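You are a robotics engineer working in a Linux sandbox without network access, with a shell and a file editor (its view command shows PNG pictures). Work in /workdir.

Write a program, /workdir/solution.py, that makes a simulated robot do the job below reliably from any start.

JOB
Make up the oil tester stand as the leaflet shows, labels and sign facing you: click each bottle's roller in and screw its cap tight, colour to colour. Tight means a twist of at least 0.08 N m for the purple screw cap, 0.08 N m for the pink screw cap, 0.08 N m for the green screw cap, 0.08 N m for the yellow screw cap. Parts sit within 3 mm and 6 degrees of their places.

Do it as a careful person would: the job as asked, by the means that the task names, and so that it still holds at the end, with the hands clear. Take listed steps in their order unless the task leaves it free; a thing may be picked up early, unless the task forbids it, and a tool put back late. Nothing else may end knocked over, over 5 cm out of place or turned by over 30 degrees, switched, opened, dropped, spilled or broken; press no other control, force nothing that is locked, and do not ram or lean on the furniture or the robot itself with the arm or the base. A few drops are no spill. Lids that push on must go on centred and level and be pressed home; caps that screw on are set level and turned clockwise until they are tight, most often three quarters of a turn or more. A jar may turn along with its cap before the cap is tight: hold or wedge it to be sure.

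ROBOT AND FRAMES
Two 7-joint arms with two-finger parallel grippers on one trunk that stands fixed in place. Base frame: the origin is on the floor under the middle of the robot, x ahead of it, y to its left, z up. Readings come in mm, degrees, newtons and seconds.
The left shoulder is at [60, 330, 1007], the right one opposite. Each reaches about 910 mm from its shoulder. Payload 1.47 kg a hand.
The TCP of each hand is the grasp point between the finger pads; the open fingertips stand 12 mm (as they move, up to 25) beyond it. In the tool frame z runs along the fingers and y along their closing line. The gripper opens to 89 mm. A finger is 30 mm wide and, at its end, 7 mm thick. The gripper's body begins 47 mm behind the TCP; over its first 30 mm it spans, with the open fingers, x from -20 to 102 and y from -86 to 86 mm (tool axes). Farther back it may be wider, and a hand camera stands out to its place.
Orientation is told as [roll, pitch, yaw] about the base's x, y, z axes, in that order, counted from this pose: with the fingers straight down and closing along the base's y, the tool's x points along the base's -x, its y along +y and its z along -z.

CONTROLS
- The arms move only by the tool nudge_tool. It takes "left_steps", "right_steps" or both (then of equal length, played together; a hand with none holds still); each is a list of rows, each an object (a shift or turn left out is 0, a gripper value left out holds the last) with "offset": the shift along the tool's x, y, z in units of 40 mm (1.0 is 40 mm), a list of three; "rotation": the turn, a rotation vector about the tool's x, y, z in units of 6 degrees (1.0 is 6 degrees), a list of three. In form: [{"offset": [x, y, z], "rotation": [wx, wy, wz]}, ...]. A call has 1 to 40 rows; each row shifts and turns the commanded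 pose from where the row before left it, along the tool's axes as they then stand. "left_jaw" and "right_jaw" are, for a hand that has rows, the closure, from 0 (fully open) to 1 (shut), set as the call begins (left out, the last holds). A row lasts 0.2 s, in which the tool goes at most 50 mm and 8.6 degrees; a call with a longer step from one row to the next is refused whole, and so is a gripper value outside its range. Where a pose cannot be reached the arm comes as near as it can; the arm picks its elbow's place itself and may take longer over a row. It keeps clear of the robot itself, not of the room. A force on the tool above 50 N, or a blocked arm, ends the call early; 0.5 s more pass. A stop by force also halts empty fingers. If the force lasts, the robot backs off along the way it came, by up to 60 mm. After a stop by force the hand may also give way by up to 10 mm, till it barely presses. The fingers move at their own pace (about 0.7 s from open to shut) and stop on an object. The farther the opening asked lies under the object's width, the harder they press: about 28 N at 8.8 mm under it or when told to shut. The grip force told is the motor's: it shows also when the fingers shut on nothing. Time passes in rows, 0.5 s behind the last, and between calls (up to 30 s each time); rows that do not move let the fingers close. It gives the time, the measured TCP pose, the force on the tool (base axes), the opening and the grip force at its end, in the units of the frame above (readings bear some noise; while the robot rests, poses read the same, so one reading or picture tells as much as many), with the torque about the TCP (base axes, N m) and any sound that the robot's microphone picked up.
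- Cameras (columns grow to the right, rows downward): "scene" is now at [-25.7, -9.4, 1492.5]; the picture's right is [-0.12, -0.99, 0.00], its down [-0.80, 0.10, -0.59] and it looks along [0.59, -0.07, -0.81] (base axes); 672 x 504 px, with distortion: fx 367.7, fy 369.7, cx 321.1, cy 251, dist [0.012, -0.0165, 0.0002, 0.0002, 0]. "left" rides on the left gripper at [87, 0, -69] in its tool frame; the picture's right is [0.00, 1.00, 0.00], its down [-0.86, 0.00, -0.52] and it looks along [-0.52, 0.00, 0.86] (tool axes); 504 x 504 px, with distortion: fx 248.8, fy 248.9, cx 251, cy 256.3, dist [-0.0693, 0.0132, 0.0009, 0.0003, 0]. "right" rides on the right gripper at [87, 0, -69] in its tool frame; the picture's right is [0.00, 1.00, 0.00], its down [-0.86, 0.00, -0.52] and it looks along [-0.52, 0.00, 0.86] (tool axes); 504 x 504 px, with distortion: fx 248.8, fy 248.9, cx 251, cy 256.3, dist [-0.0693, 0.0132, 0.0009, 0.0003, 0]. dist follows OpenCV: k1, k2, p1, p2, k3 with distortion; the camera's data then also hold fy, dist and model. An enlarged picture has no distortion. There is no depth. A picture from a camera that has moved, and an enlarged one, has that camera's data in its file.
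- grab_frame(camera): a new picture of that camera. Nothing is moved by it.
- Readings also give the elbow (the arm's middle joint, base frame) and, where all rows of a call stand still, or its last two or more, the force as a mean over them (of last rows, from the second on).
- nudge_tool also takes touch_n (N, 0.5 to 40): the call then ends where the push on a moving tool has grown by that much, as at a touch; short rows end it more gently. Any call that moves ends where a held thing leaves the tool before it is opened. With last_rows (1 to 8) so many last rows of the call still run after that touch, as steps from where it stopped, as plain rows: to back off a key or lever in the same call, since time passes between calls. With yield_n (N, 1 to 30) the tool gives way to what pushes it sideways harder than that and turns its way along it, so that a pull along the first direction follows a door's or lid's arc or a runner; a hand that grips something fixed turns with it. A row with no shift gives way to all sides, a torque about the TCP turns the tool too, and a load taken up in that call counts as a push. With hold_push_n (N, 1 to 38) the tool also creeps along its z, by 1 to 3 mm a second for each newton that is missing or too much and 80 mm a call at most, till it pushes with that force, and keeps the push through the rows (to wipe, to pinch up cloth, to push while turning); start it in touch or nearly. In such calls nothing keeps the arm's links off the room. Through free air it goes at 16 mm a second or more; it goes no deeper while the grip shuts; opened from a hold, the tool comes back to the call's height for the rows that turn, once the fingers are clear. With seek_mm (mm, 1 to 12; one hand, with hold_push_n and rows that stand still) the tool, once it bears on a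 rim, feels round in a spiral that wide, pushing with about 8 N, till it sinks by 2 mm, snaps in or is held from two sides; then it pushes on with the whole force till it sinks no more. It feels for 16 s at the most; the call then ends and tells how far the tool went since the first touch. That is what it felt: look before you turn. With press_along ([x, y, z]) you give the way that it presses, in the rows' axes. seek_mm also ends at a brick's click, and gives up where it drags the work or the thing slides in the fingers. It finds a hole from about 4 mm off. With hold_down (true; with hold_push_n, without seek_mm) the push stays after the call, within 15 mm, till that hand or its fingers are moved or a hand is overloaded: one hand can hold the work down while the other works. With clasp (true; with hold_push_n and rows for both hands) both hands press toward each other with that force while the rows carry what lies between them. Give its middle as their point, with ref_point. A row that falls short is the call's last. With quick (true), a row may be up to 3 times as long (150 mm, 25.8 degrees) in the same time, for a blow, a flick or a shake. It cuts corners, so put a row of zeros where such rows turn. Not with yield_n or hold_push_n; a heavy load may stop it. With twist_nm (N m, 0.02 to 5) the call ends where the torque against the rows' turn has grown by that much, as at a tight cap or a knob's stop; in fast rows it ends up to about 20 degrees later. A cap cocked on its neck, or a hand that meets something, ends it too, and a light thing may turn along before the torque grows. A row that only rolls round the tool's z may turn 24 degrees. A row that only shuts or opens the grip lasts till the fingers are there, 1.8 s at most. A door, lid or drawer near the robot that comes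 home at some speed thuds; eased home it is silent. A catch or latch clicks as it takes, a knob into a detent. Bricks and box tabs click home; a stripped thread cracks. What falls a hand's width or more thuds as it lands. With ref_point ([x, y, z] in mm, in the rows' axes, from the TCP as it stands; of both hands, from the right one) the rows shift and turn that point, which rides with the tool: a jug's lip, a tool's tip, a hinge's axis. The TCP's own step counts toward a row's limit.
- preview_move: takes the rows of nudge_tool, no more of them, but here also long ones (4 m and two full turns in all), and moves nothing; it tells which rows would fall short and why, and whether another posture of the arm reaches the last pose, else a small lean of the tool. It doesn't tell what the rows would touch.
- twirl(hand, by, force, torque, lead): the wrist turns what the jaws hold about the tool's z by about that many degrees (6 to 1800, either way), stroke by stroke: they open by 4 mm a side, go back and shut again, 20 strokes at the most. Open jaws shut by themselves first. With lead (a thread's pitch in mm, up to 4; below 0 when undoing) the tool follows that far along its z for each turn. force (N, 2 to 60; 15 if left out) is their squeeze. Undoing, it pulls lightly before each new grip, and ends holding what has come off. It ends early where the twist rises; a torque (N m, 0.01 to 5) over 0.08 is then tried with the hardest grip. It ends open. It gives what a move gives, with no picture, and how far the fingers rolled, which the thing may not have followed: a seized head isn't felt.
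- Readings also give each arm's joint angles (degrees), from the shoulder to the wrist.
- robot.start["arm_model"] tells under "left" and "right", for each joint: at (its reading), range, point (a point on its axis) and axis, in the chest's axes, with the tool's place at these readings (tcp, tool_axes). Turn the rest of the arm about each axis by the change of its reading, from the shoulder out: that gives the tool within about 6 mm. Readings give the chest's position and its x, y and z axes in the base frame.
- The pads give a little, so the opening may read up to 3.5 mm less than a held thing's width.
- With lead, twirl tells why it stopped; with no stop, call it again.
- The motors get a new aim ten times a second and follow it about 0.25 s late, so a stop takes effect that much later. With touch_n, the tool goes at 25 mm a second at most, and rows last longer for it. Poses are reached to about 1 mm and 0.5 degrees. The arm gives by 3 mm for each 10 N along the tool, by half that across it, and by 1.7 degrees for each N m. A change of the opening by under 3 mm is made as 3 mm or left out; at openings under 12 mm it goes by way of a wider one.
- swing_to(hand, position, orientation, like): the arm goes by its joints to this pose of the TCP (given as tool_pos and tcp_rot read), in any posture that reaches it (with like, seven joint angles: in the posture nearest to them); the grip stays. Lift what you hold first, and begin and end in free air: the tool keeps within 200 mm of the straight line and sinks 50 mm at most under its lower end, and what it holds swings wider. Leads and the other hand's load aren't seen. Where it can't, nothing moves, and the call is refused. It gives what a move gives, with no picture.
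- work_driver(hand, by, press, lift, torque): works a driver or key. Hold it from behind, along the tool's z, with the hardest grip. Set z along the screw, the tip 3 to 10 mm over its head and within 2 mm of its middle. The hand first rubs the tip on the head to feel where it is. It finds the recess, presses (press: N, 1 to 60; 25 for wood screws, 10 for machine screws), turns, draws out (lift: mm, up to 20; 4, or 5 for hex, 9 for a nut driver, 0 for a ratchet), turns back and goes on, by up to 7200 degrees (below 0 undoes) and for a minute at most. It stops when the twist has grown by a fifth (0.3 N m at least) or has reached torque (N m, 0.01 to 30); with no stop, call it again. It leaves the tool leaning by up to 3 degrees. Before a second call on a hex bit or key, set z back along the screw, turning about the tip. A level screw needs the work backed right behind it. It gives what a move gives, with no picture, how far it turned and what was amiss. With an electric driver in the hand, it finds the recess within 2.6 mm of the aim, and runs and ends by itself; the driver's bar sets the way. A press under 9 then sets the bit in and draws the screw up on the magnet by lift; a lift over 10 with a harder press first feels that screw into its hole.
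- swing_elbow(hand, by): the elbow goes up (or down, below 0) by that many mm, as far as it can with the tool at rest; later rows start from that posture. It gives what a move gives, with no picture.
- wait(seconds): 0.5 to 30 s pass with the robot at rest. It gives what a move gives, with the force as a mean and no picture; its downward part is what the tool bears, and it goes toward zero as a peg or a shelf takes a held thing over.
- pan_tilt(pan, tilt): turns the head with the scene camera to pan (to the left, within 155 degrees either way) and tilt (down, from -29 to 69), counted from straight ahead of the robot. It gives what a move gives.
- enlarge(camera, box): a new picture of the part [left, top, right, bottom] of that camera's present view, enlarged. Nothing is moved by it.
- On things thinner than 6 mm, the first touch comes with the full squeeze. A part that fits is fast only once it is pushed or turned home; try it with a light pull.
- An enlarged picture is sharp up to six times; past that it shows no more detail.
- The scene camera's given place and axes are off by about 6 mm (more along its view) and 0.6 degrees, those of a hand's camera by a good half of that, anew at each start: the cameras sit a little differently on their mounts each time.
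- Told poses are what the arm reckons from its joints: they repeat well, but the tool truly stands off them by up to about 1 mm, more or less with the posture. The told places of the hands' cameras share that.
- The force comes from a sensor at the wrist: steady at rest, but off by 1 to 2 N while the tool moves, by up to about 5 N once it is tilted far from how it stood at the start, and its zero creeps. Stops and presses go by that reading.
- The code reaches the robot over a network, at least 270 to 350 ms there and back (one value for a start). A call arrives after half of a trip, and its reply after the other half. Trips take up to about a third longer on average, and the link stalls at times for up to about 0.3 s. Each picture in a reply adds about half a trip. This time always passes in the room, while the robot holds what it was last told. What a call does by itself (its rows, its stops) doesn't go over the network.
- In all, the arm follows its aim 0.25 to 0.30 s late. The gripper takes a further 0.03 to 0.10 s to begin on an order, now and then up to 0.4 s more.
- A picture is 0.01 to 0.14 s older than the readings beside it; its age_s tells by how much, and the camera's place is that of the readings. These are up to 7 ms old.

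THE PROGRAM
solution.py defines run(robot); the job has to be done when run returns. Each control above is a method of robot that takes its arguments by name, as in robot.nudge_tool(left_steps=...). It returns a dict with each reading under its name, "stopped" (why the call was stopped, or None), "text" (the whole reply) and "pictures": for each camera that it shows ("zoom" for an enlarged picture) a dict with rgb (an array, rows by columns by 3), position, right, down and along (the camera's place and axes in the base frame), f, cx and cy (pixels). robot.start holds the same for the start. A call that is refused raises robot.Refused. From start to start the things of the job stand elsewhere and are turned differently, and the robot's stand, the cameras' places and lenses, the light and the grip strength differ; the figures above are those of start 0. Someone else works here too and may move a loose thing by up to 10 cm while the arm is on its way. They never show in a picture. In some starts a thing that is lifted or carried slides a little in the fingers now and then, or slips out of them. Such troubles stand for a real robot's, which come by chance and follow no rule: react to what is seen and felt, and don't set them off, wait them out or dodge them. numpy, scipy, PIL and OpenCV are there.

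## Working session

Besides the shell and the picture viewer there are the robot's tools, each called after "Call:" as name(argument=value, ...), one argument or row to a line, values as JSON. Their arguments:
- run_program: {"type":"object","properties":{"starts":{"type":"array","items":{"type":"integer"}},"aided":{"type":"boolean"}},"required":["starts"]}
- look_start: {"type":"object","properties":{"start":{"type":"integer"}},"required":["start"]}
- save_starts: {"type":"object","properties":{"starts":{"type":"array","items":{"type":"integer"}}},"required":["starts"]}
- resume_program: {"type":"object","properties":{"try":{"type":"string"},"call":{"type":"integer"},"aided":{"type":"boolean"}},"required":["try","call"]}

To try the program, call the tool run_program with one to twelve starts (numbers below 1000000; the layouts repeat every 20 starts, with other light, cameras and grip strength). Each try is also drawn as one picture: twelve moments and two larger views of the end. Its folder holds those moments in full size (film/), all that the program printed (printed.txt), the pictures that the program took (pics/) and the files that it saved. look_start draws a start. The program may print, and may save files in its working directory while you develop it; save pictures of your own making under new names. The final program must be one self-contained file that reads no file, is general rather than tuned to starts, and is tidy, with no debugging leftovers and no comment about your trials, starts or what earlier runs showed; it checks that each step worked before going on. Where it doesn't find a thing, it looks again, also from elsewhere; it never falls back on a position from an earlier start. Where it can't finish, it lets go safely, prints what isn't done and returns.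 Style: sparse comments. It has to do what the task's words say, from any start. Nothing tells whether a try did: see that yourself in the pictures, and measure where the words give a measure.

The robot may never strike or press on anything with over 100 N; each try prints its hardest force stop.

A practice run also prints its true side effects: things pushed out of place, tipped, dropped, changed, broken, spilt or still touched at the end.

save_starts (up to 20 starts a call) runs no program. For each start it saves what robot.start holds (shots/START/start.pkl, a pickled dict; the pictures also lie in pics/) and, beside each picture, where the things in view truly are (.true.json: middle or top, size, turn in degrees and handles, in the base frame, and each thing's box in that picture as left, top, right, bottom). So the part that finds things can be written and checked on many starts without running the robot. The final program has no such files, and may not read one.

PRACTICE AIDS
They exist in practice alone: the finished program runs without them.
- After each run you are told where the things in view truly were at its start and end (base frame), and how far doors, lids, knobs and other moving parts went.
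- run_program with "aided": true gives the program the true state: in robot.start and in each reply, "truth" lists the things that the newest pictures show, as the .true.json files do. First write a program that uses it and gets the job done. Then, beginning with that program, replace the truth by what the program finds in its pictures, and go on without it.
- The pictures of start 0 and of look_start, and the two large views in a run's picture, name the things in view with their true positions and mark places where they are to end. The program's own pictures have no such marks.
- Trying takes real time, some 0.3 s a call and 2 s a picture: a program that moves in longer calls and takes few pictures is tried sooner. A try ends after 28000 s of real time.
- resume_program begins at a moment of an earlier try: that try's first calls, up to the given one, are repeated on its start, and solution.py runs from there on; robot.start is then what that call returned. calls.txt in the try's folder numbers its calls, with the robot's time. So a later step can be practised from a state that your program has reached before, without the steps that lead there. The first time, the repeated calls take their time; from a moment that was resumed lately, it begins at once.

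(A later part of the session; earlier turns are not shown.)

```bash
        """Find how the camera truly sits from the look of the fingers; true if that worked."""
        self.correction, pictures = Pose(), []
        for width in (FULL_WIDTH, 26.7):
            self.set_width(width)
            pictures += [(self.look(self.tool((5, k * (width / 2 + 6), 0)), 28), self.width, k) for k in (1, -1)]
        self.mount = self.tool.inverse() @ pictures[-1][0].eye
        self.correction, share = camera_correction(pictures, self.mount)
        return share > 0.7
E
cat > src/6_job.py <<'E'


# ---------------------------------------------------------------- the job

BOTTLES, ROLLERS, CAPS = ({colour: Part(kind, colour) for colour in COLOURS} for kind in (BOTTLE, ROLLER, CAP))
STRIP_HOLDER, OIL_SIGN = Part(HOLDER, "yellow"), Part(SIGN, "yellow")
LEAFLET_ORDER = [*BOTTLES.values(), *ROLLERS.values(), *CAPS.values(), STRIP_HOLDER, OIL_SIGN]
SEARCH_ORDER = [*BOTTLES.values(), STRIP_HOLDER, OIL_SIGN, *CAPS.values(), *ROLLERS.values()]

# Camera places for a look over the left half of the table, from the stand; a second set looks from elsewhere.
LOOKOUTS = (((-144, 150, 270), (-144, 310, 270)), ((-190, 40, 290), (-60, 200, 290), (-120, 380, 290)))
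MAX_STRETCH = 634
ATTEMPTS = 8


@dataclass(frozen=True)
class Grip:
    """How a standing part is held and set in."""
    height: float       # of the ref point over the part's foot
    ref: tuple
    opening: float
    tilts: tuple        # in order of preference
    lead_in: float      # from where it first may touch down to where it rests
    touch: float


GRIPS = {
    BOTTLE: Grip(54, (0, 0, 12), 42, (31, 23, 39, 15), 20, 5),
    ROLLER: Grip(18.5, (-6, 0, 20), 24, tuple(range(15, 41, 2)), 7, 3),
    CAP: Grip(24, (0, 0, 12), 36, tuple(range(15, 45, 2)), 20, 3),
    HOLDER: Grip(43, (0, 0, 14), 48, (35, 41, 29, 47), 14, 5),
}
LYING_GRIPS = {BOTTLE: (40, 30, 48, 20), CAP: (17, 24, 10), HOLDER: (30, 20, 38)}
RAISING_GRIPS = {BOTTLE: 45, CAP: 20, HOLDER: 33}


@dataclass(frozen=True)
class Plan:
    """One carry: a part is gripped at this height along its axis and ends with its foot at the spot."""
    arm: Arm
    height: float
    ref: tuple
    opening: float
    pick: tuple
    place: tuple
    spot: np.ndarray
    cost: float

    def tools(self, pose):
        """The tool poses at both ends, for a part that starts at this pose."""
        start, end = lean(*self.pick), lean(*self.place)
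        axis = end @ start.T @ pose.R[:, 2]
        return (Pose(pose(self.height * UP) - start @ self.ref, start),
                Pose(self.spot + self.height * axis - end @ self.ref, end))


def stroke(tilt):
    """Half the turn of one screwing stroke."""
    return 60 if tilt < 20 else 45


def place_on_stand(part):
    """Where the part's foot ends, in the stand's frame."""
    if part.kind in (HOLDER, SIGN):
        return HOLE if part.kind is HOLDER else SLOT
    return SOCKET[part.colour] + {BOTTLE: 0, ROLLER: 68, CAP: 63}[part.kind] * UP


class Job:
    def __init__(self, robot):
        self.robot = robot
        self.arms = [Arm(robot, "left"), Arm(robot, "right")]
        self.stand = None
        self.loose = {}         # part -> pose where it was last seen
        self.placed = set()
        self.fixtures = []      # points of the racks that the parts come in
        self.held = None        # the carried part's pose in the tool frame
        self.origin = None      # its pose when it was picked up

    # ------------------------------------------------------------ room and paths

    @property
    def board(self):
        return self.stand.p[2] - STAND_HEIGHT

    def obstacles(self, but=None):
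        bodies = [pose(part.kind.body) for part, pose in self.loose.items() if part != but]
        bodies += [self.stand(place_on_stand(part) + part.kind.body) for part in self.placed if part != but]
        return np.vstack([self.stand(STAND_BODY), *self.fixtures, *bodies])

    def use(self, arm, ref=(0, 0, 0)):
        for other in self.arms:
            if other is not arm:
                other.park()
        arm.ref = vec(*ref)

    def travel(self, arm, point, angles, part=None, hang=20, **options):
        """Go up, across and down, so that what hangs under the ref point clears all on the way."""
        start, points = arm.point, self.obstacles(but=part)
        way = (point - start)[:2]
        share = np.clip((points - start)[:, :2] @ way / max(way @ way, 1), 0, 1)
        upright = all(0 <= tilt <= 42 for tilt in (angles[1], arm.angles[1]))
        near = norm((points - start)[:, :2] - share[:, None] * way) < (60 if upright else 220)
        level = max(points[near, 2].max(initial=self.board) + hang + 25, min(start[2], point[2]))
        arm.move((np.r_[start[:2], max(level, start[2])], None), (np.r_[point[:2], max(level, point[2])], angles),
                 (point, None), **options)

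    # ------------------------------------------------------------ looking

    def look_down(self, arm, camera):
        self.use(arm, arm.mount.p)
        self.travel(arm, camera, (0, CAMERA_DOWN), hang=120, width=FULL_WIDTH)
        return arm.picture((72, 0, 432, 360))

    def sight_stand(self):
        """A first idea of the stand's place, from the head."""
        for pan, tilt, box in ((0, 45, (186, 140, 486, 365)), (0, 45, (96, 72, 576, 432)),
                               (20, 45, (156, 117, 516, 387)), (-20, 45, (156, 117, 516, 387))):
            self.robot.pan_tilt(pan=pan, tilt=tilt)
            self.stand = find_stand(View(self.robot.enlarge(camera="scene", box=list(box))["pictures"]["zoom"]))
            if self.stand:
                return
        raise Setback("the stand isn't to be seen")

    def measure_stand(self, arm):
        for offset in ((-100, 50, 255), (-80, 0, 300), (-150, 0, 300)):
            view = self.look_down(arm, self.stand.p + vec(*offset) * (1, arm.side, 1))
            stand = find_stand(view)
            if stand:
                self.stand = stand
                arm.balance = arm.balance * white_balance(view, stand)
                return
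        raise Setback("the stand isn't to be seen")

    def prepare(self):
        for arm in self.arms:
            arm.move((vec(430, 300 * arm.side, 1060), None))
        for arm in self.arms:
            arm.unfold()
        self.sight_stand()
        for arm in self.arms:
            for offset in ((-97, 20, 110), (-70, 0, 125), (-130, 60, 110)):
                self.use(arm)
                self.travel(arm, self.stand.p + vec(*offset) * (1, arm.side, 1), (0, CAMERA_DOWN), hang=100)
                if arm.calibrate():
                    break
            else:
                raise Setback(f"the {arm.hand} camera can't make out its fingers")
            self.measure_stand(arm)
            self.survey(arm, LOOKOUTS[0])
        for part, pose in self.loose.items():
            if part.kind is ROLLER:
                self.fixtures.append(pose.p + block((-18, 18), (-18, 18), (2, 8), 6))
                self.fixtures += [(pose.p + other.p) / 2 + block((-18, 18), (-6, 6), (2, 8), 6)
                                  for mate, other in self.loose.items() if mate.kind is ROLLER and norm(pose.p - other.p) < 70]
            if part.kind is SIGN:
                self.fixtures.append(pose(block((-10, 10), (-68, 68), (4, 16), 7)))

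    def survey(self, arm, lookouts):
        """Find the loose parts on this arm's half of the table; gives the pictures and the parts found."""
        views = [self.look_down(arm, self.stand.p + vec(*offset) * (1, arm.side, 1)) for offset in lookouts]
        stand, share = fit_stand(views[:1], self.stand)
        if share > 0.35:
            self.stand = stand
        else:
            self.measure_stand(arm)
        for view in views:
            view.explain(self.stand(STAND_BODY))
            for part in self.placed:
                view.explain(self.stand(place_on_stand(part) + part.kind.body))
        ground = self.stand.p + grid(np.arange(-220, 170, 5), np.arange(-30, 450, 5) * arm.side, [-STAND_HEIGHT])
        found = []
        for part in SEARCH_ORDER:
            pose, score = (None, 0) if part in self.placed else search(views, part, ground)
            if score > 0.58:
                self.loose[part] = pose = self.on_level(views, part, pose)
                found.append(part)
                for view in views:
                    view.explain(pose(part.kind.body))
        return views, found

    def on_level(self, views, part, pose):
        """The pose on the board, or on the table beside it if that fits better."""
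        middle = pose(part.kind.middle * UP)
        ray = middle - np.mean([view.eye.p for view in views], 0)
        lower, score = polish(views, part, pose.shifted(-BOARD_HEIGHT * ray / ray[2]))
        return lower if score > likeness(views, part, pose.p[None], pose.R[None])[0] + 0.01 else pose

    def locate(self, part):
        side = self.loose[part].p[1] - self.stand.p[1] if part in self.loose else 1
        for lookouts in LOOKOUTS:
            for arm in sorted(self.arms, key=lambda a: -a.side * side):
                views, found = self.survey(arm, lookouts)
                if part in found:
                    pose = self.loose[part]
                    if part.kind is BOTTLE and is_upright(pose):
                        self.loose[part] = self.find_label(arm, part, pose, views)
                    if part.kind is CAP and not is_upright(pose):
                        self.loose[part] = self.find_opening(arm, pose)
                    return self.loose[part]
        self.loose.pop(part, None)
        raise Setback("it isn't to be seen")

    def find_label(self, arm, part, pose, views):
        """Look at a bottle from more sides till it is plain which way its label faces."""
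        more = []
        for offset in ((-140, 0, 290), (0, 150, 290), (0, -150, 290)):
            rays = np.array([view.eye.p - pose(40 * UP) for view in views + more])
            if np.max(-rays @ pose.R[:, 0] / norm(rays)) > 0.3:
                break
            more.append(self.look_down(arm, pose.p + offset))
            pose = max((polish(more, part, Pose(pose.p, pose.R @ turn("z", 90 * k)), (2, 1)) for k in range(4)),
                       key=lambda f: f[1])[0]
        return pose

    def find_opening(self, arm, pose):
        """A lying cap's pose with its foot at the end that is dark, being open."""
        flipped = pose @ Pose(33.5 * UP, turn("x", 180))
        brightness = []
        for end in (pose, flipped):
            self.look_down(arm, end(-170 * UP) + 260 * UP)
            view = arm.look(end.p, 50)
            face, flank = (sample(view.rgb, view.project(p)).mean() for p in (end(ring(4, 0)), end(17 * UP) + ring(4, 11)))
            brightness.append(face / flank)
        return pose if brightness[0] < brightness[1] else flipped

    # ------------------------------------------------------------ planning a carry

    def choose(self, part, plans):
        """The cheapest plan that is in reach and has room at both ends."""
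        pose, obstacles = self.loose[part], self.obstacles(but=part)
        ground = pose(part.kind.body)[:, 2].min() - part.kind.rest
        best, best_gap = None, 0.5
        for plan in sorted(plans, key=lambda p: p.cost):
            start, end = plan.tools(pose)
            if max(plan.arm.stretch(start), plan.arm.stretch(end)) < MAX_STRETCH:
                gap = min(clearance(start, plan.opening, obstacles, ground), clearance(end, plan.opening, obstacles, self.board))
                if gap > 3:
                    return plan
                if gap > best_gap:
                    best, best_gap = plan, gap
        return best

    def pick_yaws(self, part, pose):
        if part.kind is BOTTLE:
            return [yaw for yaw in wrap(pose.yaw + np.arange(4) * 90) if abs(yaw) < 110]
        return steps(90, 15)

    def plans_to_stand(self, part, pose):
        grip, spot = GRIPS[part.kind], self.stand(place_on_stand(part))
        for arm, (rank, tilt), yaw in product(self.arms, enumerate(grip.tilts), self.pick_yaws(part, pose)):
            outward = bearing(spot - arm.shoulder)
            ends = {BOTTLE: [self.stand.yaw] * (abs(wrap(yaw - pose.yaw)) < 1),
                    ROLLER: [outward],
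                    CAP: [outward + stroke(tilt)],
                    HOLDER: [self.stand.yaw - arm.side * a for a in (75, 60, 45, 0)]}[part.kind]
            for k, end in enumerate(ends):
                cost = 10 * rank + 15 * k + abs(yaw) / 3 + 500 * (arm.side * (pose.p - self.stand.p)[1] < -100)
                yield Plan(arm, grip.height, grip.ref, grip.opening, (yaw, tilt), (end, tilt), spot, cost)

    def free_spots(self, part, arm):
        """Places on the board in front of the stand, with a cost for being crowded."""
        others = self.obstacles(but=part)
        for y in (90, 50, 10, 125, -40):
            spot = self.stand(vec(-122, y * arm.side, -STAND_HEIGHT))
            room = norm((others - spot)[:, :2]).min()
            if room > 45:
                yield spot, abs(y - 90) / 4 + 5 * max(0, 62 - room)

    def plans_aside(self, part, pose):
        """Carry a standing part to a free spot, a bottle with its label turned toward the robot."""
        grip = GRIPS[part.kind]
        for arm, tilt, yaw in product(self.arms, (15, 31, 43), self.pick_yaws(part, pose)):
            wanted = wrap(yaw - pose.yaw) if part.kind is BOTTLE else 0
            for (spot, cost), end in product(self.free_spots(part, arm), {0, wanted, np.clip(wanted, -90, 90)}):
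                cost += 3 * abs(wanted - end) + abs(yaw) / 3 + tilt + 500 * (arm.side * (pose.p - self.stand.p)[1] < -100)
                if abs(end) < 110:
                    yield Plan(arm, grip.height, grip.ref, grip.opening, (yaw, tilt), (end, tilt), spot, cost)

    def plans_for_lying(self, part, pose):
        """Stand a lying part up; failing that, lay it where and how that can be done."""
        kind, top = part.kind, bearing(pose.R[:, 2])

        def ref(tilt):
            deepest = kind.width / 2 - 2.5 - 15 * np.sin(np.radians(abs(tilt)))
            return 0, 0, fingertip(kind.width) - deepest / np.cos(np.radians(tilt))

        for arm in self.arms:
            inward = -90 * arm.side
            for spot, cost in self.free_spots(part, arm):
                cost += 500 * (arm.side * (pose.p - self.stand.p)[1] < -100)
                if abs(wrap(top - inward)) < 40:
                    yield Plan(arm, RAISING_GRIPS[kind], ref(-30), kind.width + 16, (top, -30), (inward, 60), spot, cost)
                foot = spot + kind.width / 2 * UP - kind.middle * heading(inward)
                for (rank, height), tilt, flip, extra in product(enumerate(LYING_GRIPS[kind]), (10, 25, 35), (0, 180), (16, 8)):
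                    yaw = wrap(top + flip)
                    if abs(yaw) < 125:
                        yield Plan(arm, height, ref(tilt), kind.width + extra, (yaw, tilt), (wrap(inward + flip), tilt), foot,
                                   200 + cost + 10 * rank + tilt + abs(yaw) / 3 - 3 * extra)

    # ------------------------------------------------------------ carrying

    def take(self, part, plan):
        """Look at the part from close by and grip it; gives the plan as fitted to what was seen."""
        arm, guess = plan.arm, self.loose[part]
        self.use(arm, plan.ref)
        middle = guess(part.kind.middle * UP)
        angles = plan.pick[0], max(plan.pick[1], 15)
        self.travel(arm, arm.under_camera(np.r_[middle[:2], self.board + 141], angles), angles, width=70)
        view = arm.look(middle, 50 if is_upright(guess) else 65)
        pose = pinpoint(view, part, guess)
        if not pose or not is_there(view, part, pose):
            raise Setback("it has moved")
        turned = Rotation.from_matrix(pose.R @ guess.R.T).as_rotvec(degrees=True)[2]
        plan = replace(plan, pick=(plan.pick[0] + turned, plan.pick[1]))
        point = pose(plan.height * UP)
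        over = np.r_[point[:2], max(point[2] + 25, pose(part.kind.body)[:, 2].max() + 20)]
        arm.move((np.r_[point[:2], max(arm.point[2] - 20, over[2])], plan.pick), (over, None), width=plan.opening)
        arm.settle(over)
        if arm.push((arm.point + point - over, None), step=5, rest=1, touch_n=6):
            raise Setback("the fingers met something")
        arm.settle(point)
        self.close_on(arm, part, pose, plan.tools(pose)[0].inverse() @ pose)
        return plan

    def close_on(self, arm, part, pose, held):
        arm.set_width(0)
        if not max(1.0, part.kind.width - 4) < arm.width < part.kind.width + 2.5:
            raise Setback("the grip missed")
        self.held, self.origin = held, pose

    def aim(self, arm, goal):
        """The ref point and angles that bring the carried part to this pose."""
        tool = goal @ self.held.inverse()
        return tool(arm.ref), angles_of(tool.R)

    def check_hold(self, arm, part):
        """Follow a standing part that has slid in the fingers."""
        view = arm.look(arm.reached, 35)
        tool = view.eye @ (arm.mount @ arm.correction).inverse()
        pose = follow_slide(view, part, tool @ self.held)
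        if not pose:
            raise Setback("it doesn't sit right in the fingers")
        self.held = tool.inverse() @ pose

    def let_go(self, arm, opening, pressed=0.0):
        arm.push((arm.point + pressed * UP, None), width=opening, rest=4)
        self.held = None

    def set_down(self, arm, part, goal, opening):
        """Lower the carried part by touch to about this pose and leave it there."""
        point, angles = self.aim(arm, goal)
        self.travel(arm, point + 24 * UP, angles, part, hang=norm(self.held.p - arm.ref) + 5, step=25)
        arm.settle(point + 24 * UP)
        arm.push((arm.point - 42 * UP, None), step=3, touch_n=3)
        self.let_go(arm, opening)
        arm.rise(70)
        self.loose[part] = goal

    def rearrange(self, part, pose):
        plans = self.plans_aside if is_upright(pose) else self.plans_for_lying
        plan = self.choose(part, plans(part, pose)) if part.kind in LYING_GRIPS else None
        if not plan:
            raise Setback("it lies where it can't be gripped")
        plan = self.take(part, plan)
        self.set_down(plan.arm, part, plan.tools(self.origin)[1] @ self.held, plan.opening)

    def seat(self, arm, part, goal, lead_in, touch, step, slack=3.0):
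        """Lower the carried part along its axis till it rests at the goal, trying beside it if it stops high."""
        for dx, dy in ((0, 0), (0, 0), (1.5, 0), (-1.5, 0), (0, 1.5), (0, -1.5), (3, 0), (-3, 0)):
            point, angles = self.aim(arm, goal.shifted(turn("z", arm.angles[0]) @ vec(dx, dy, 0)))
            axis = goal.R[:, 2]
            start = point + (lead_in + 6) * axis
            arm.move((np.r_[start[:2], max(start[2], arm.point[2])], angles), (start, None), step=10)
            arm.settle(start)
            touched = arm.push((arm.point - (lead_in + 18) * axis, None), step=step, touch_n=touch)
            if (arm.reached - point) @ axis < slack:
                if touched:
                    return
                raise Setback("it found no seat")
            arm.push((arm.point + 6 * axis, None), step=6)
            if part.kind is not SIGN:
                self.check_hold(arm, part)
        raise Setback("it won't go in")

    # ------------------------------------------------------------ the steps

    def fit(self, part):
        """Take a bottle, roller, cap or the holder to its place; false if it only could be rearranged."""
        pose = self.locate(part)
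        plan = self.choose(part, self.plans_to_stand(part, pose)) if is_upright(pose) else None
        if not plan:
            self.rearrange(part, pose)
            return False
        plan = self.take(part, plan)
        arm, grip = plan.arm, GRIPS[part.kind]
        goal = plan.tools(self.origin)[1] @ self.held
        rests = goal.p + {ROLLER: 1.2, CAP: 6}.get(part.kind, 0) * UP
        arm.rise(16, step=6)

        hover = rests + (grip.lead_in + grip.height + 28) * UP
        back = max(32, norm(arm.under_camera(hover, plan.place) - hover))
        self.travel(arm, hover - back * heading(plan.place[0]), plan.place, part, hang=grip.height, step=25)
        self.check_hold(arm, part)
        foot = self.sight_place(arm, part)
        self.seat(arm, part, Pose(foot + rests - goal.p, goal.R), grip.lead_in, grip.touch, 1.5 if part.kind is ROLLER else 2.5)

        if part.kind is ROLLER:
            self.click(arm)
        if part.kind is CAP:
            self.screw(arm, part)
        self.let_go(arm, grip.opening - 2 if part.kind is not ROLLER else 28)
        self.loose.pop(part)
        self.inspect(arm, part, Pose(foot, goal.R))
        return True

    def sight_place(self, arm, part):
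        """Where the part's foot is to end, measured from the hand's present pose."""
        foot = self.stand(place_on_stand(part))
        if part.kind in (BOTTLE, HOLDER):
            stand, share = fit_stand([arm.look(np.r_[foot[:2], self.stand.p[2]], 110)], self.stand)
            if share < 0.35:
                raise Setback("the stand has moved")
            return np.r_[stand(place_on_stand(part))[:2], foot[2]]
        bottle = Pose(self.stand(SOCKET[part.colour]), self.stand.R)
        bottle = pinpoint(arm.look(bottle(60 * UP), 35), BOTTLES[part.colour], bottle, 4)
        if not bottle:
            raise Setback("its bottle has moved")
        return np.r_[bottle.p[:2], foot[2]]

    def click(self, arm):
        """Press a roller home; the arm gives, so the aim goes well past it and comes back."""
        contact = arm.point
        for force in (18, 22, 26):
            if "snap" not in arm.heard:
                arm.push((contact - (force + 7) * UP - 3 * heading(arm.angles[0]), None), step=1.5, touch_n=force)
                arm.push((contact - UP, None), step=5, rest=1)
        if "snap" not in arm.heard:
            raise Setback("it didn't click")

    def screw(self, arm, part):
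        """Turn a cap in strokes till it stands a firm twist twice running."""
        point, (yaw, tilt, _) = arm.point, arm.angles
        sweep, turned, held_firm = 2 * stroke(tilt), 0.0, False
        self.held = None
        while turned < 1300:
            arm.push((point - 2.5 * UP, None), step=1)
            end = point - (2.5 + sweep / 120) * UP, (yaw - sweep, tilt)
            stopped = turned > 600 or held_firm or arm.push(end, swing=6, twist_nm=0.08)
            stopped = stopped and arm.push(end, swing=1.5, twist_nm=0.18)
            gained = yaw - arm.angles[0]
            turned += gained
            if stopped and held_firm and gained < 20:
                if turned < 500:
                    break
                return
            held_firm = stopped
            point = point - gained / 120 * UP * (turned < 760)
            arm.push((point, None))
            arm.set_width(32)
            arm.push((None, (yaw, tilt)), swing=8)
            arm.set_width(0)
        raise Setback("it doesn't screw down")

    def inspect(self, arm, part, pose):
        """Leave the part and see from above that it sits in its place."""
        angles = arm.angles[:2]
        over = np.r_[pose.p[:2], max(self.stand.p[2] + 126, arm.point[2] + 45)]
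        arm.move((np.r_[arm.point[:2], over[2]], None))
        arm.move((arm.under_camera(over, angles), None), width=70)
        view = arm.look(pose(part.kind.middle * UP), 50)
        seen = pinpoint(view, part, pose)
        if not seen or not is_there(view, part, seen) or norm(seen.p - pose.p) > 3.5:
            raise Setback("it isn't in its place")

    def face_sign(self, arm, guesses):
        """The sign's pose from a picture taken in front of it."""
        self.use(arm, arm.mount.p)
        self.travel(arm, guesses[0]((-170, 0, 270)), (guesses[0].yaw, 60), hang=130, width=FULL_WIDTH)
        view = arm.look(guesses[0](75 * UP), 85)
        return view, fit_sign(view, guesses, vec(2, 2, 1, 1, 3, 2))

    def fit_sign(self, part):
        pose = self.locate(part)
        arm, helper = self.arms if pose.p[1] > self.stand.p[1] else self.arms[::-1]
        pose = self.face_sign(arm, [pose @ Pose(R=turn("y", tip)) for tip in (0, -2, 2, -4, 4)])[1]
        if not pose:
            raise Setback("it has moved")

        # It stands too far off to be gripped upright, so the hand banks toward the robot.
        grip = vec(0, -35 * arm.side, 121)
        self.use(arm, (0, 0, 25))
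        point = pose(grip - (3, 0, 0))
        for bank in range(5, 13):
            angles = pose.yaw - 90 * arm.side, 45, bank * arm.side
            tool = Pose(point - lean(*angles) @ arm.ref, lean(*angles))
            if arm.stretch(tool) < MAX_STRETCH:
                break
        self.travel(arm, point + 35 * UP, angles, part, width=20)
        arm.settle(point + 35 * UP)
        if arm.push((arm.point - 35 * UP, None), step=5, rest=1, touch_n=6):
            raise Setback("the fingers met something")
        R = turn("z", pose.yaw) @ turn("y", -bank)
        self.close_on(arm, part, Pose(point - R @ grip, R), tool.inverse() @ Pose(point - R @ grip, R))
        arm.push((arm.point + (-3, 0, 25), None), step=3)
        arm.move((arm.point + (-20, 0, 35), (angles[0], 45, 5 * arm.side)))

        goal = self.stand @ Pose(SLOT + (0.7, 0, 0), turn("y", -5))
        self.travel(arm, *self.aim(arm, goal.shifted(48 * UP)), part, hang=121, step=25)
        self.check_sign_hold(arm, helper)
        self.seat(arm, part, goal, 16, 3, 2)
        self.let_go(arm, 20)
        self.loose.pop(part)
        arm.rise(50)
        self.straighten_sign(arm)
        return True

    def check_sign_hold(self, arm, helper):
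        """Measure the carried sign against the stand with the other hand's camera."""
        helper.ref = np.zeros(3)
        helper.move((self.stand((-177, -140 * arm.side, 131)), (self.stand.yaw + 35 * arm.side, 55)), width=FULL_WIDTH)
        view = helper.look(self.stand(SLOT + 85 * UP), 120)
        helper.park()
        stand, share = fit_stand([view], self.stand)
        stand = stand if share > 0.3 else self.stand
        expected = stand @ self.stand.inverse() @ arm.tool @ self.held
        pivot = Pose(expected.inverse()(arm.reached))
        guesses = [expected.shifted(-drop * UP) @ pivot @ Pose(R=turn("x", roll)) @ pivot.inverse()
                   for drop, roll in product(range(0, 16, 3), steps(6, 2))]
        seen = fit_sign(view, guesses, vec(1.5, 3, 3, 2, 1, 0.5))
        if not seen:
            raise Setback("it doesn't sit right in the fingers")
        self.held = arm.tool.inverse() @ self.stand @ stand.inverse() @ seen

    def straighten_sign(self, arm):
        """The slot has play: grip the sign by its near end and set it upright till it stays so."""
        bank = 1.3
        for _ in range(5):
            upright = self.stand @ Pose(SLOT)
            view, pose = self.face_sign(arm, [upright @ Pose(R=turn("y", tip)) for tip in (0, -2, 2, -4, 4, -5.5, 5.5)])
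            if not pose:
                raise Setback("it isn't in its slot")
            stand, share = fit_stand([view], self.stand)
            miss = (stand if share > 0.3 else self.stand).inverse()(pose(62.5 * UP)) - SLOT - 62.5 * UP
            if norm(miss[:2]) < 2.3:
                return
            bank += 0.4 * (miss[0] > 0)
            self.use(arm, (0, 0, 25))
            point = upright((-120 * np.radians(bank), 47 * arm.side, 120))
            self.travel(arm, point + 35 * UP, (self.stand.yaw - 90 * arm.side, 55, bank * arm.side), width=34)
            arm.settle(point + 35 * UP)
            if arm.push((arm.point - 35 * UP, None), step=5, rest=1, touch_n=6):
                raise Setback("the fingers met something")
            arm.set_width(0)
            arm.push((arm.point + 4 * UP, None), (arm.point + (-1.5, 0, 4), None), step=1)
            arm.push((arm.point - 12 * UP, None), step=1, touch_n=3)
            arm.set_width(24)
            arm.rise(50)
        raise Setback("it leans in its slot")

    # ------------------------------------------------------------ the whole

    def back_out(self, part):
        """After a setback: put back what is still held, open the hand and draw it clear."""
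        for arm in self.arms:
            if norm(arm.tcp - arm.home) > 5:
                if self.held and arm.width > 1.0:
                    try:
                        self.set_down(arm, part, self.origin, arm.width + 14)
                    except Setback:
                        pass
                try:
                    self.let_go(arm, arm.width + 12 if arm.width < 40 else arm.width)
                    arm.park()
                except Setback:
                    pass

    def attempt(self, part):
        """Work on one part till it is in place; gives the last setback if it isn't."""
        why = "it can't be brought within reach"
        for _ in range(ATTEMPTS):
            try:
                for arm in self.arms:
                    arm.heard = ""
                if (self.fit_sign if part.kind is SIGN else self.fit)(part):
                    self.placed.add(part)
                    return None
            except Setback as setback:
                why = str(setback)
                self.back_out(part)
        return why

    def run(self):
        try:
            self.prepare()
        except Setback as setback:
            print(f"Nothing is done: {setback}.")
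            return
        for part in LEAFLET_ORDER:
            needs = {ROLLER: BOTTLES, CAP: ROLLERS}.get(part.kind, {}).get(part.colour)
            why = f"the {needs} isn't in" if needs and needs not in self.placed else self.attempt(part)
            if why:
                print(f"Not done: the {part}; {why}.")
        self.back_out(None)


def run(robot):
    Job(robot).run()
E
cat > dev/hooks.py <<'E'


# ======== dev hooks
import pickle, time, traceback
np.set_printoptions(precision=1, suppress=True, linewidth=200)
DEV = dict(n=0, tag='', job=None, truth=None, log=open('log.txt', 'w'))
def L(*a): print(*a, file=DEV['log'], flush=True)
class Spy:
    def __init__(s, r): s._r = r; s.start = r.start; s.Refused = r.Refused; s.calls = 0; s.t = 0
    def __getattr__(s, name):
        def f(**kw):
            s.calls += 1; r = getattr(s._r, name)(**kw); s.t = r.get('t', s.t)
            if name == 'enlarge':
                import sys
                fr = sys._getframe(1); names = []
                while fr and len(names) < 5: names.append(fr.f_code.co_name); fr = fr.f_back
                tag = next(n for n in names if n not in ('picture', 'look', 'look_down', '<listcomp>'))
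                d = dict(r['pictures']['zoom']); d['cam'] = kw['camera']; d['truth'] = r.get('truth'); DEV['truth'] = r.get('truth'); DEV['n'] += 1
                for a in DEV['job'].arms:
                    if a.hand == kw['camera']: d.update(corr=(a.correction.p, a.correction.R), mount=(a.mount.p, a.mount.R), balance=a.balance, state={k: v for k, v in a.readings.items() if k.startswith(a.hand)})
                j = DEV['job']; d['stand'] = j.stand and (j.stand.p, j.stand.R); d['held'] = j.held and (j.held.p, j.held.R)
                d['rgb'] = cv2.imencode('.png', d['rgb'])[1]
                pickle.dump(d, open('%03d_%s_%s.pkl' % (DEV['n'], DEV['tag'], tag), 'wb'))
            if name == 'nudge_tool' and (r['stopped'] or r.get('heard')):
                h = 'left' if 'left_steps' in kw else 'right'
                L('   c%d t%.0f' % (s.calls, s.t), h[0], r[h + '_tool_pos'], r[h + '_tcp_rot'], 'F', r[h + '_force'], 'w', r[h + '_gripper_width'], (r['stopped'] or '')[:70], r.get('heard') or '')
            return r
        return f
def fmt(x):
    if isinstance(x, Pose): return f'P{x.p} yaw{x.yaw:.1f} axis{x.R[:, 2] * 57.3}'
    if isinstance(x, Plan): return f'plan {x.arm.hand} h{x.height} pick{vec(*x.pick)} place{vec(*x.place)} spot{x.spot} open{x.opening}'
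    if isinstance(x, tuple): return ' '.join(fmt(y) for y in x)
    if isinstance(x, float): return f'{x:.2f}'
    return '' if isinstance(x, (View, list)) else str(x)
def spy(owner, name, extra=None):
    g = globals(); f = g[name] if owner is None else getattr(owner, name)
    def w(*a, **k):
        try: r = f(*a, **k)
        except Setback as e:
            L(f'  {name} SETBACK {e}')
            if name in ('fit', 'fit_sign') and owner: print(f'[{DEV["tag"]} c{DEV["job"].robot.calls} p{DEV["n"]}: {str(e)[:45]}]', end=' ')
            raise
        L(f'  {name} c{DEV["job"].robot.calls} p{DEV["n"]}', fmt(r), extra(*a) if extra else ''); return r
    if owner is None: g[name] = w
    else: setattr(owner, name, w)
for n in ('pinpoint', 'is_there', 'fit_stand', 'fit_sign'): spy(None, n)
spy(None, 'follow_slide', lambda v, p, e: 'exp ' + fmt(e))
for n in ('locate', 'choose', 'fit', 'fit_sign', 'sight_place', 'screw', 'click', 'rearrange', 'find_label', 'find_opening'): spy(Job, n)
spy(Job, 'seat', lambda j, a, p, g, *r: f'rest {(a.tool @ j.held).p - g.p}')
spy(Job, 'survey', lambda j, *a: {str(p)[:2] + p.kind.name[0].upper(): q.p.round().astype(int).tolist() + ([] if is_upright(q) else ['L']) for p, q in j.loose.items()})
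spy(Arm, 'calibrate', lambda a: fmt(a.correction))
_attempt = Job.attempt
def attempt(self, part):
    DEV['tag'] = str(part).replace(' ', '-'); L('==', part, 't', self.robot.t); return _attempt(self, part)
Job.attempt = attempt
def run(robot):
    t = time.time(); robot = Spy(robot); job = DEV['job'] = Job(robot)
    try: (globals().get('dev_main') or Job.run)(job)
    except Exception: print(traceback.format_exc()[-700:])
    print(f'end t{robot.t:.0f} calls {robot.calls} pics {DEV["n"]} real {time.time() - t:.0f}')
E
cat > build.sh <<'E'
#!/bin/bash
# build.sh            -> final program;  build.sh dev [extra files] -> with dev hooks
cd /workdir
if [ "$1" = dev ]; then shift; cat src/*.py dev/hooks.py "$@" > solution.py; else cat src/*.py > solution.py; fi
python3 -m py_compile solution.py && wc -l solution.py
E
chmod +x build.sh; ./build.sh dev; cd dev; sed -i 's/^for run in \[\]:/for run in RUNS:/' t6.py; python3 t6.py | head -7; python3 t2.py | tail -5
```

```text
1390 solution.py
11 [-5.29  1.54  1.78] -0.5 [ 0.29  0.26 -0.14] [ 0.91  0.22 -0.6 ] [ 1.71 -1.35  0.79] [ 2.27 -1.29  0.43] 0.5
12 [  2.21   3.09 -10.36] -0.4 [ 0.72 -0.02  0.69] [1.31 0.43 0.7 ] [0.49 0.23 0.56] [ 0.88 -0.2   0.94] 0.5
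13 [-0.65  6.68 -0.55] 0.5 [-0.91  0.24 -1.  ] [-0.28  0.41 -1.42] [ 0.35 -0.27 -0.88] [ 0.39  0.09 -0.75] 0.4
14 [-1.42 -0.21 -8.17] 1.0 [1.37 0.29 2.06] [2.13 0.17 1.5 ] [ 0.75 -0.31  0.13] [ 1.06 -0.6   0.4 ] 0.4
15 [-1.42 -3.71 -5.52] -0.1 [-0.12 -0.78 -0.71] [ 0.17 -0.65 -1.05] [ 0.11  0.42 -0.48] [ 0.47  0.83 -1.05] 0.5
16 [ 3.8  -6.96 -7.3 ] -0.0 [-0.48 -0.06 -0.4 ] [ 0.02  0.01 -0.6 ] [-0.28  0.72 -0.75] [ 0.13  0.84 -0.15] 0.5
11 l 1.6 grB 0.84 [1, 0] 3 | yeB 0.80 [0, 0] 2 | yeH 0.55L [-103, 141] | yeS 0.94 [1, 0] -0 | piC 0.99 [0, 0] | grC 0.97 [0, 0] | puR 0.81 [0, 0] | yeR 0.77 [1, 0]
('right', 'hoverstand_holder', 80) 3 [0.58 0.64 0.11 0.01 0.74] [0.15 0.29 0.39 0.04 0.04]
('right', 'hoverstand_roller', 30) 6 [ 0.32 -0.1   0.37 -0.02  0.85] [0.66 0.25 0.45 0.04 0.02]
('right', 'stand', 0) 6 [ 0.52 -0.09 -0.11 -0.01  0.89] [0.62 0.67 0.64 0.05 0.04]
('right', 'standfull', 0) 6 [ 0.86 -0.01 -0.13 -0.01  0.61] [0.75 0.68 0.51 0.14 0.07]
('right', 'standnear', 0) 6 [ 0.32  0.01 -0.06 -0.01  0.9 ] [0.47 0.55 0.55 0.07 0.05]
```

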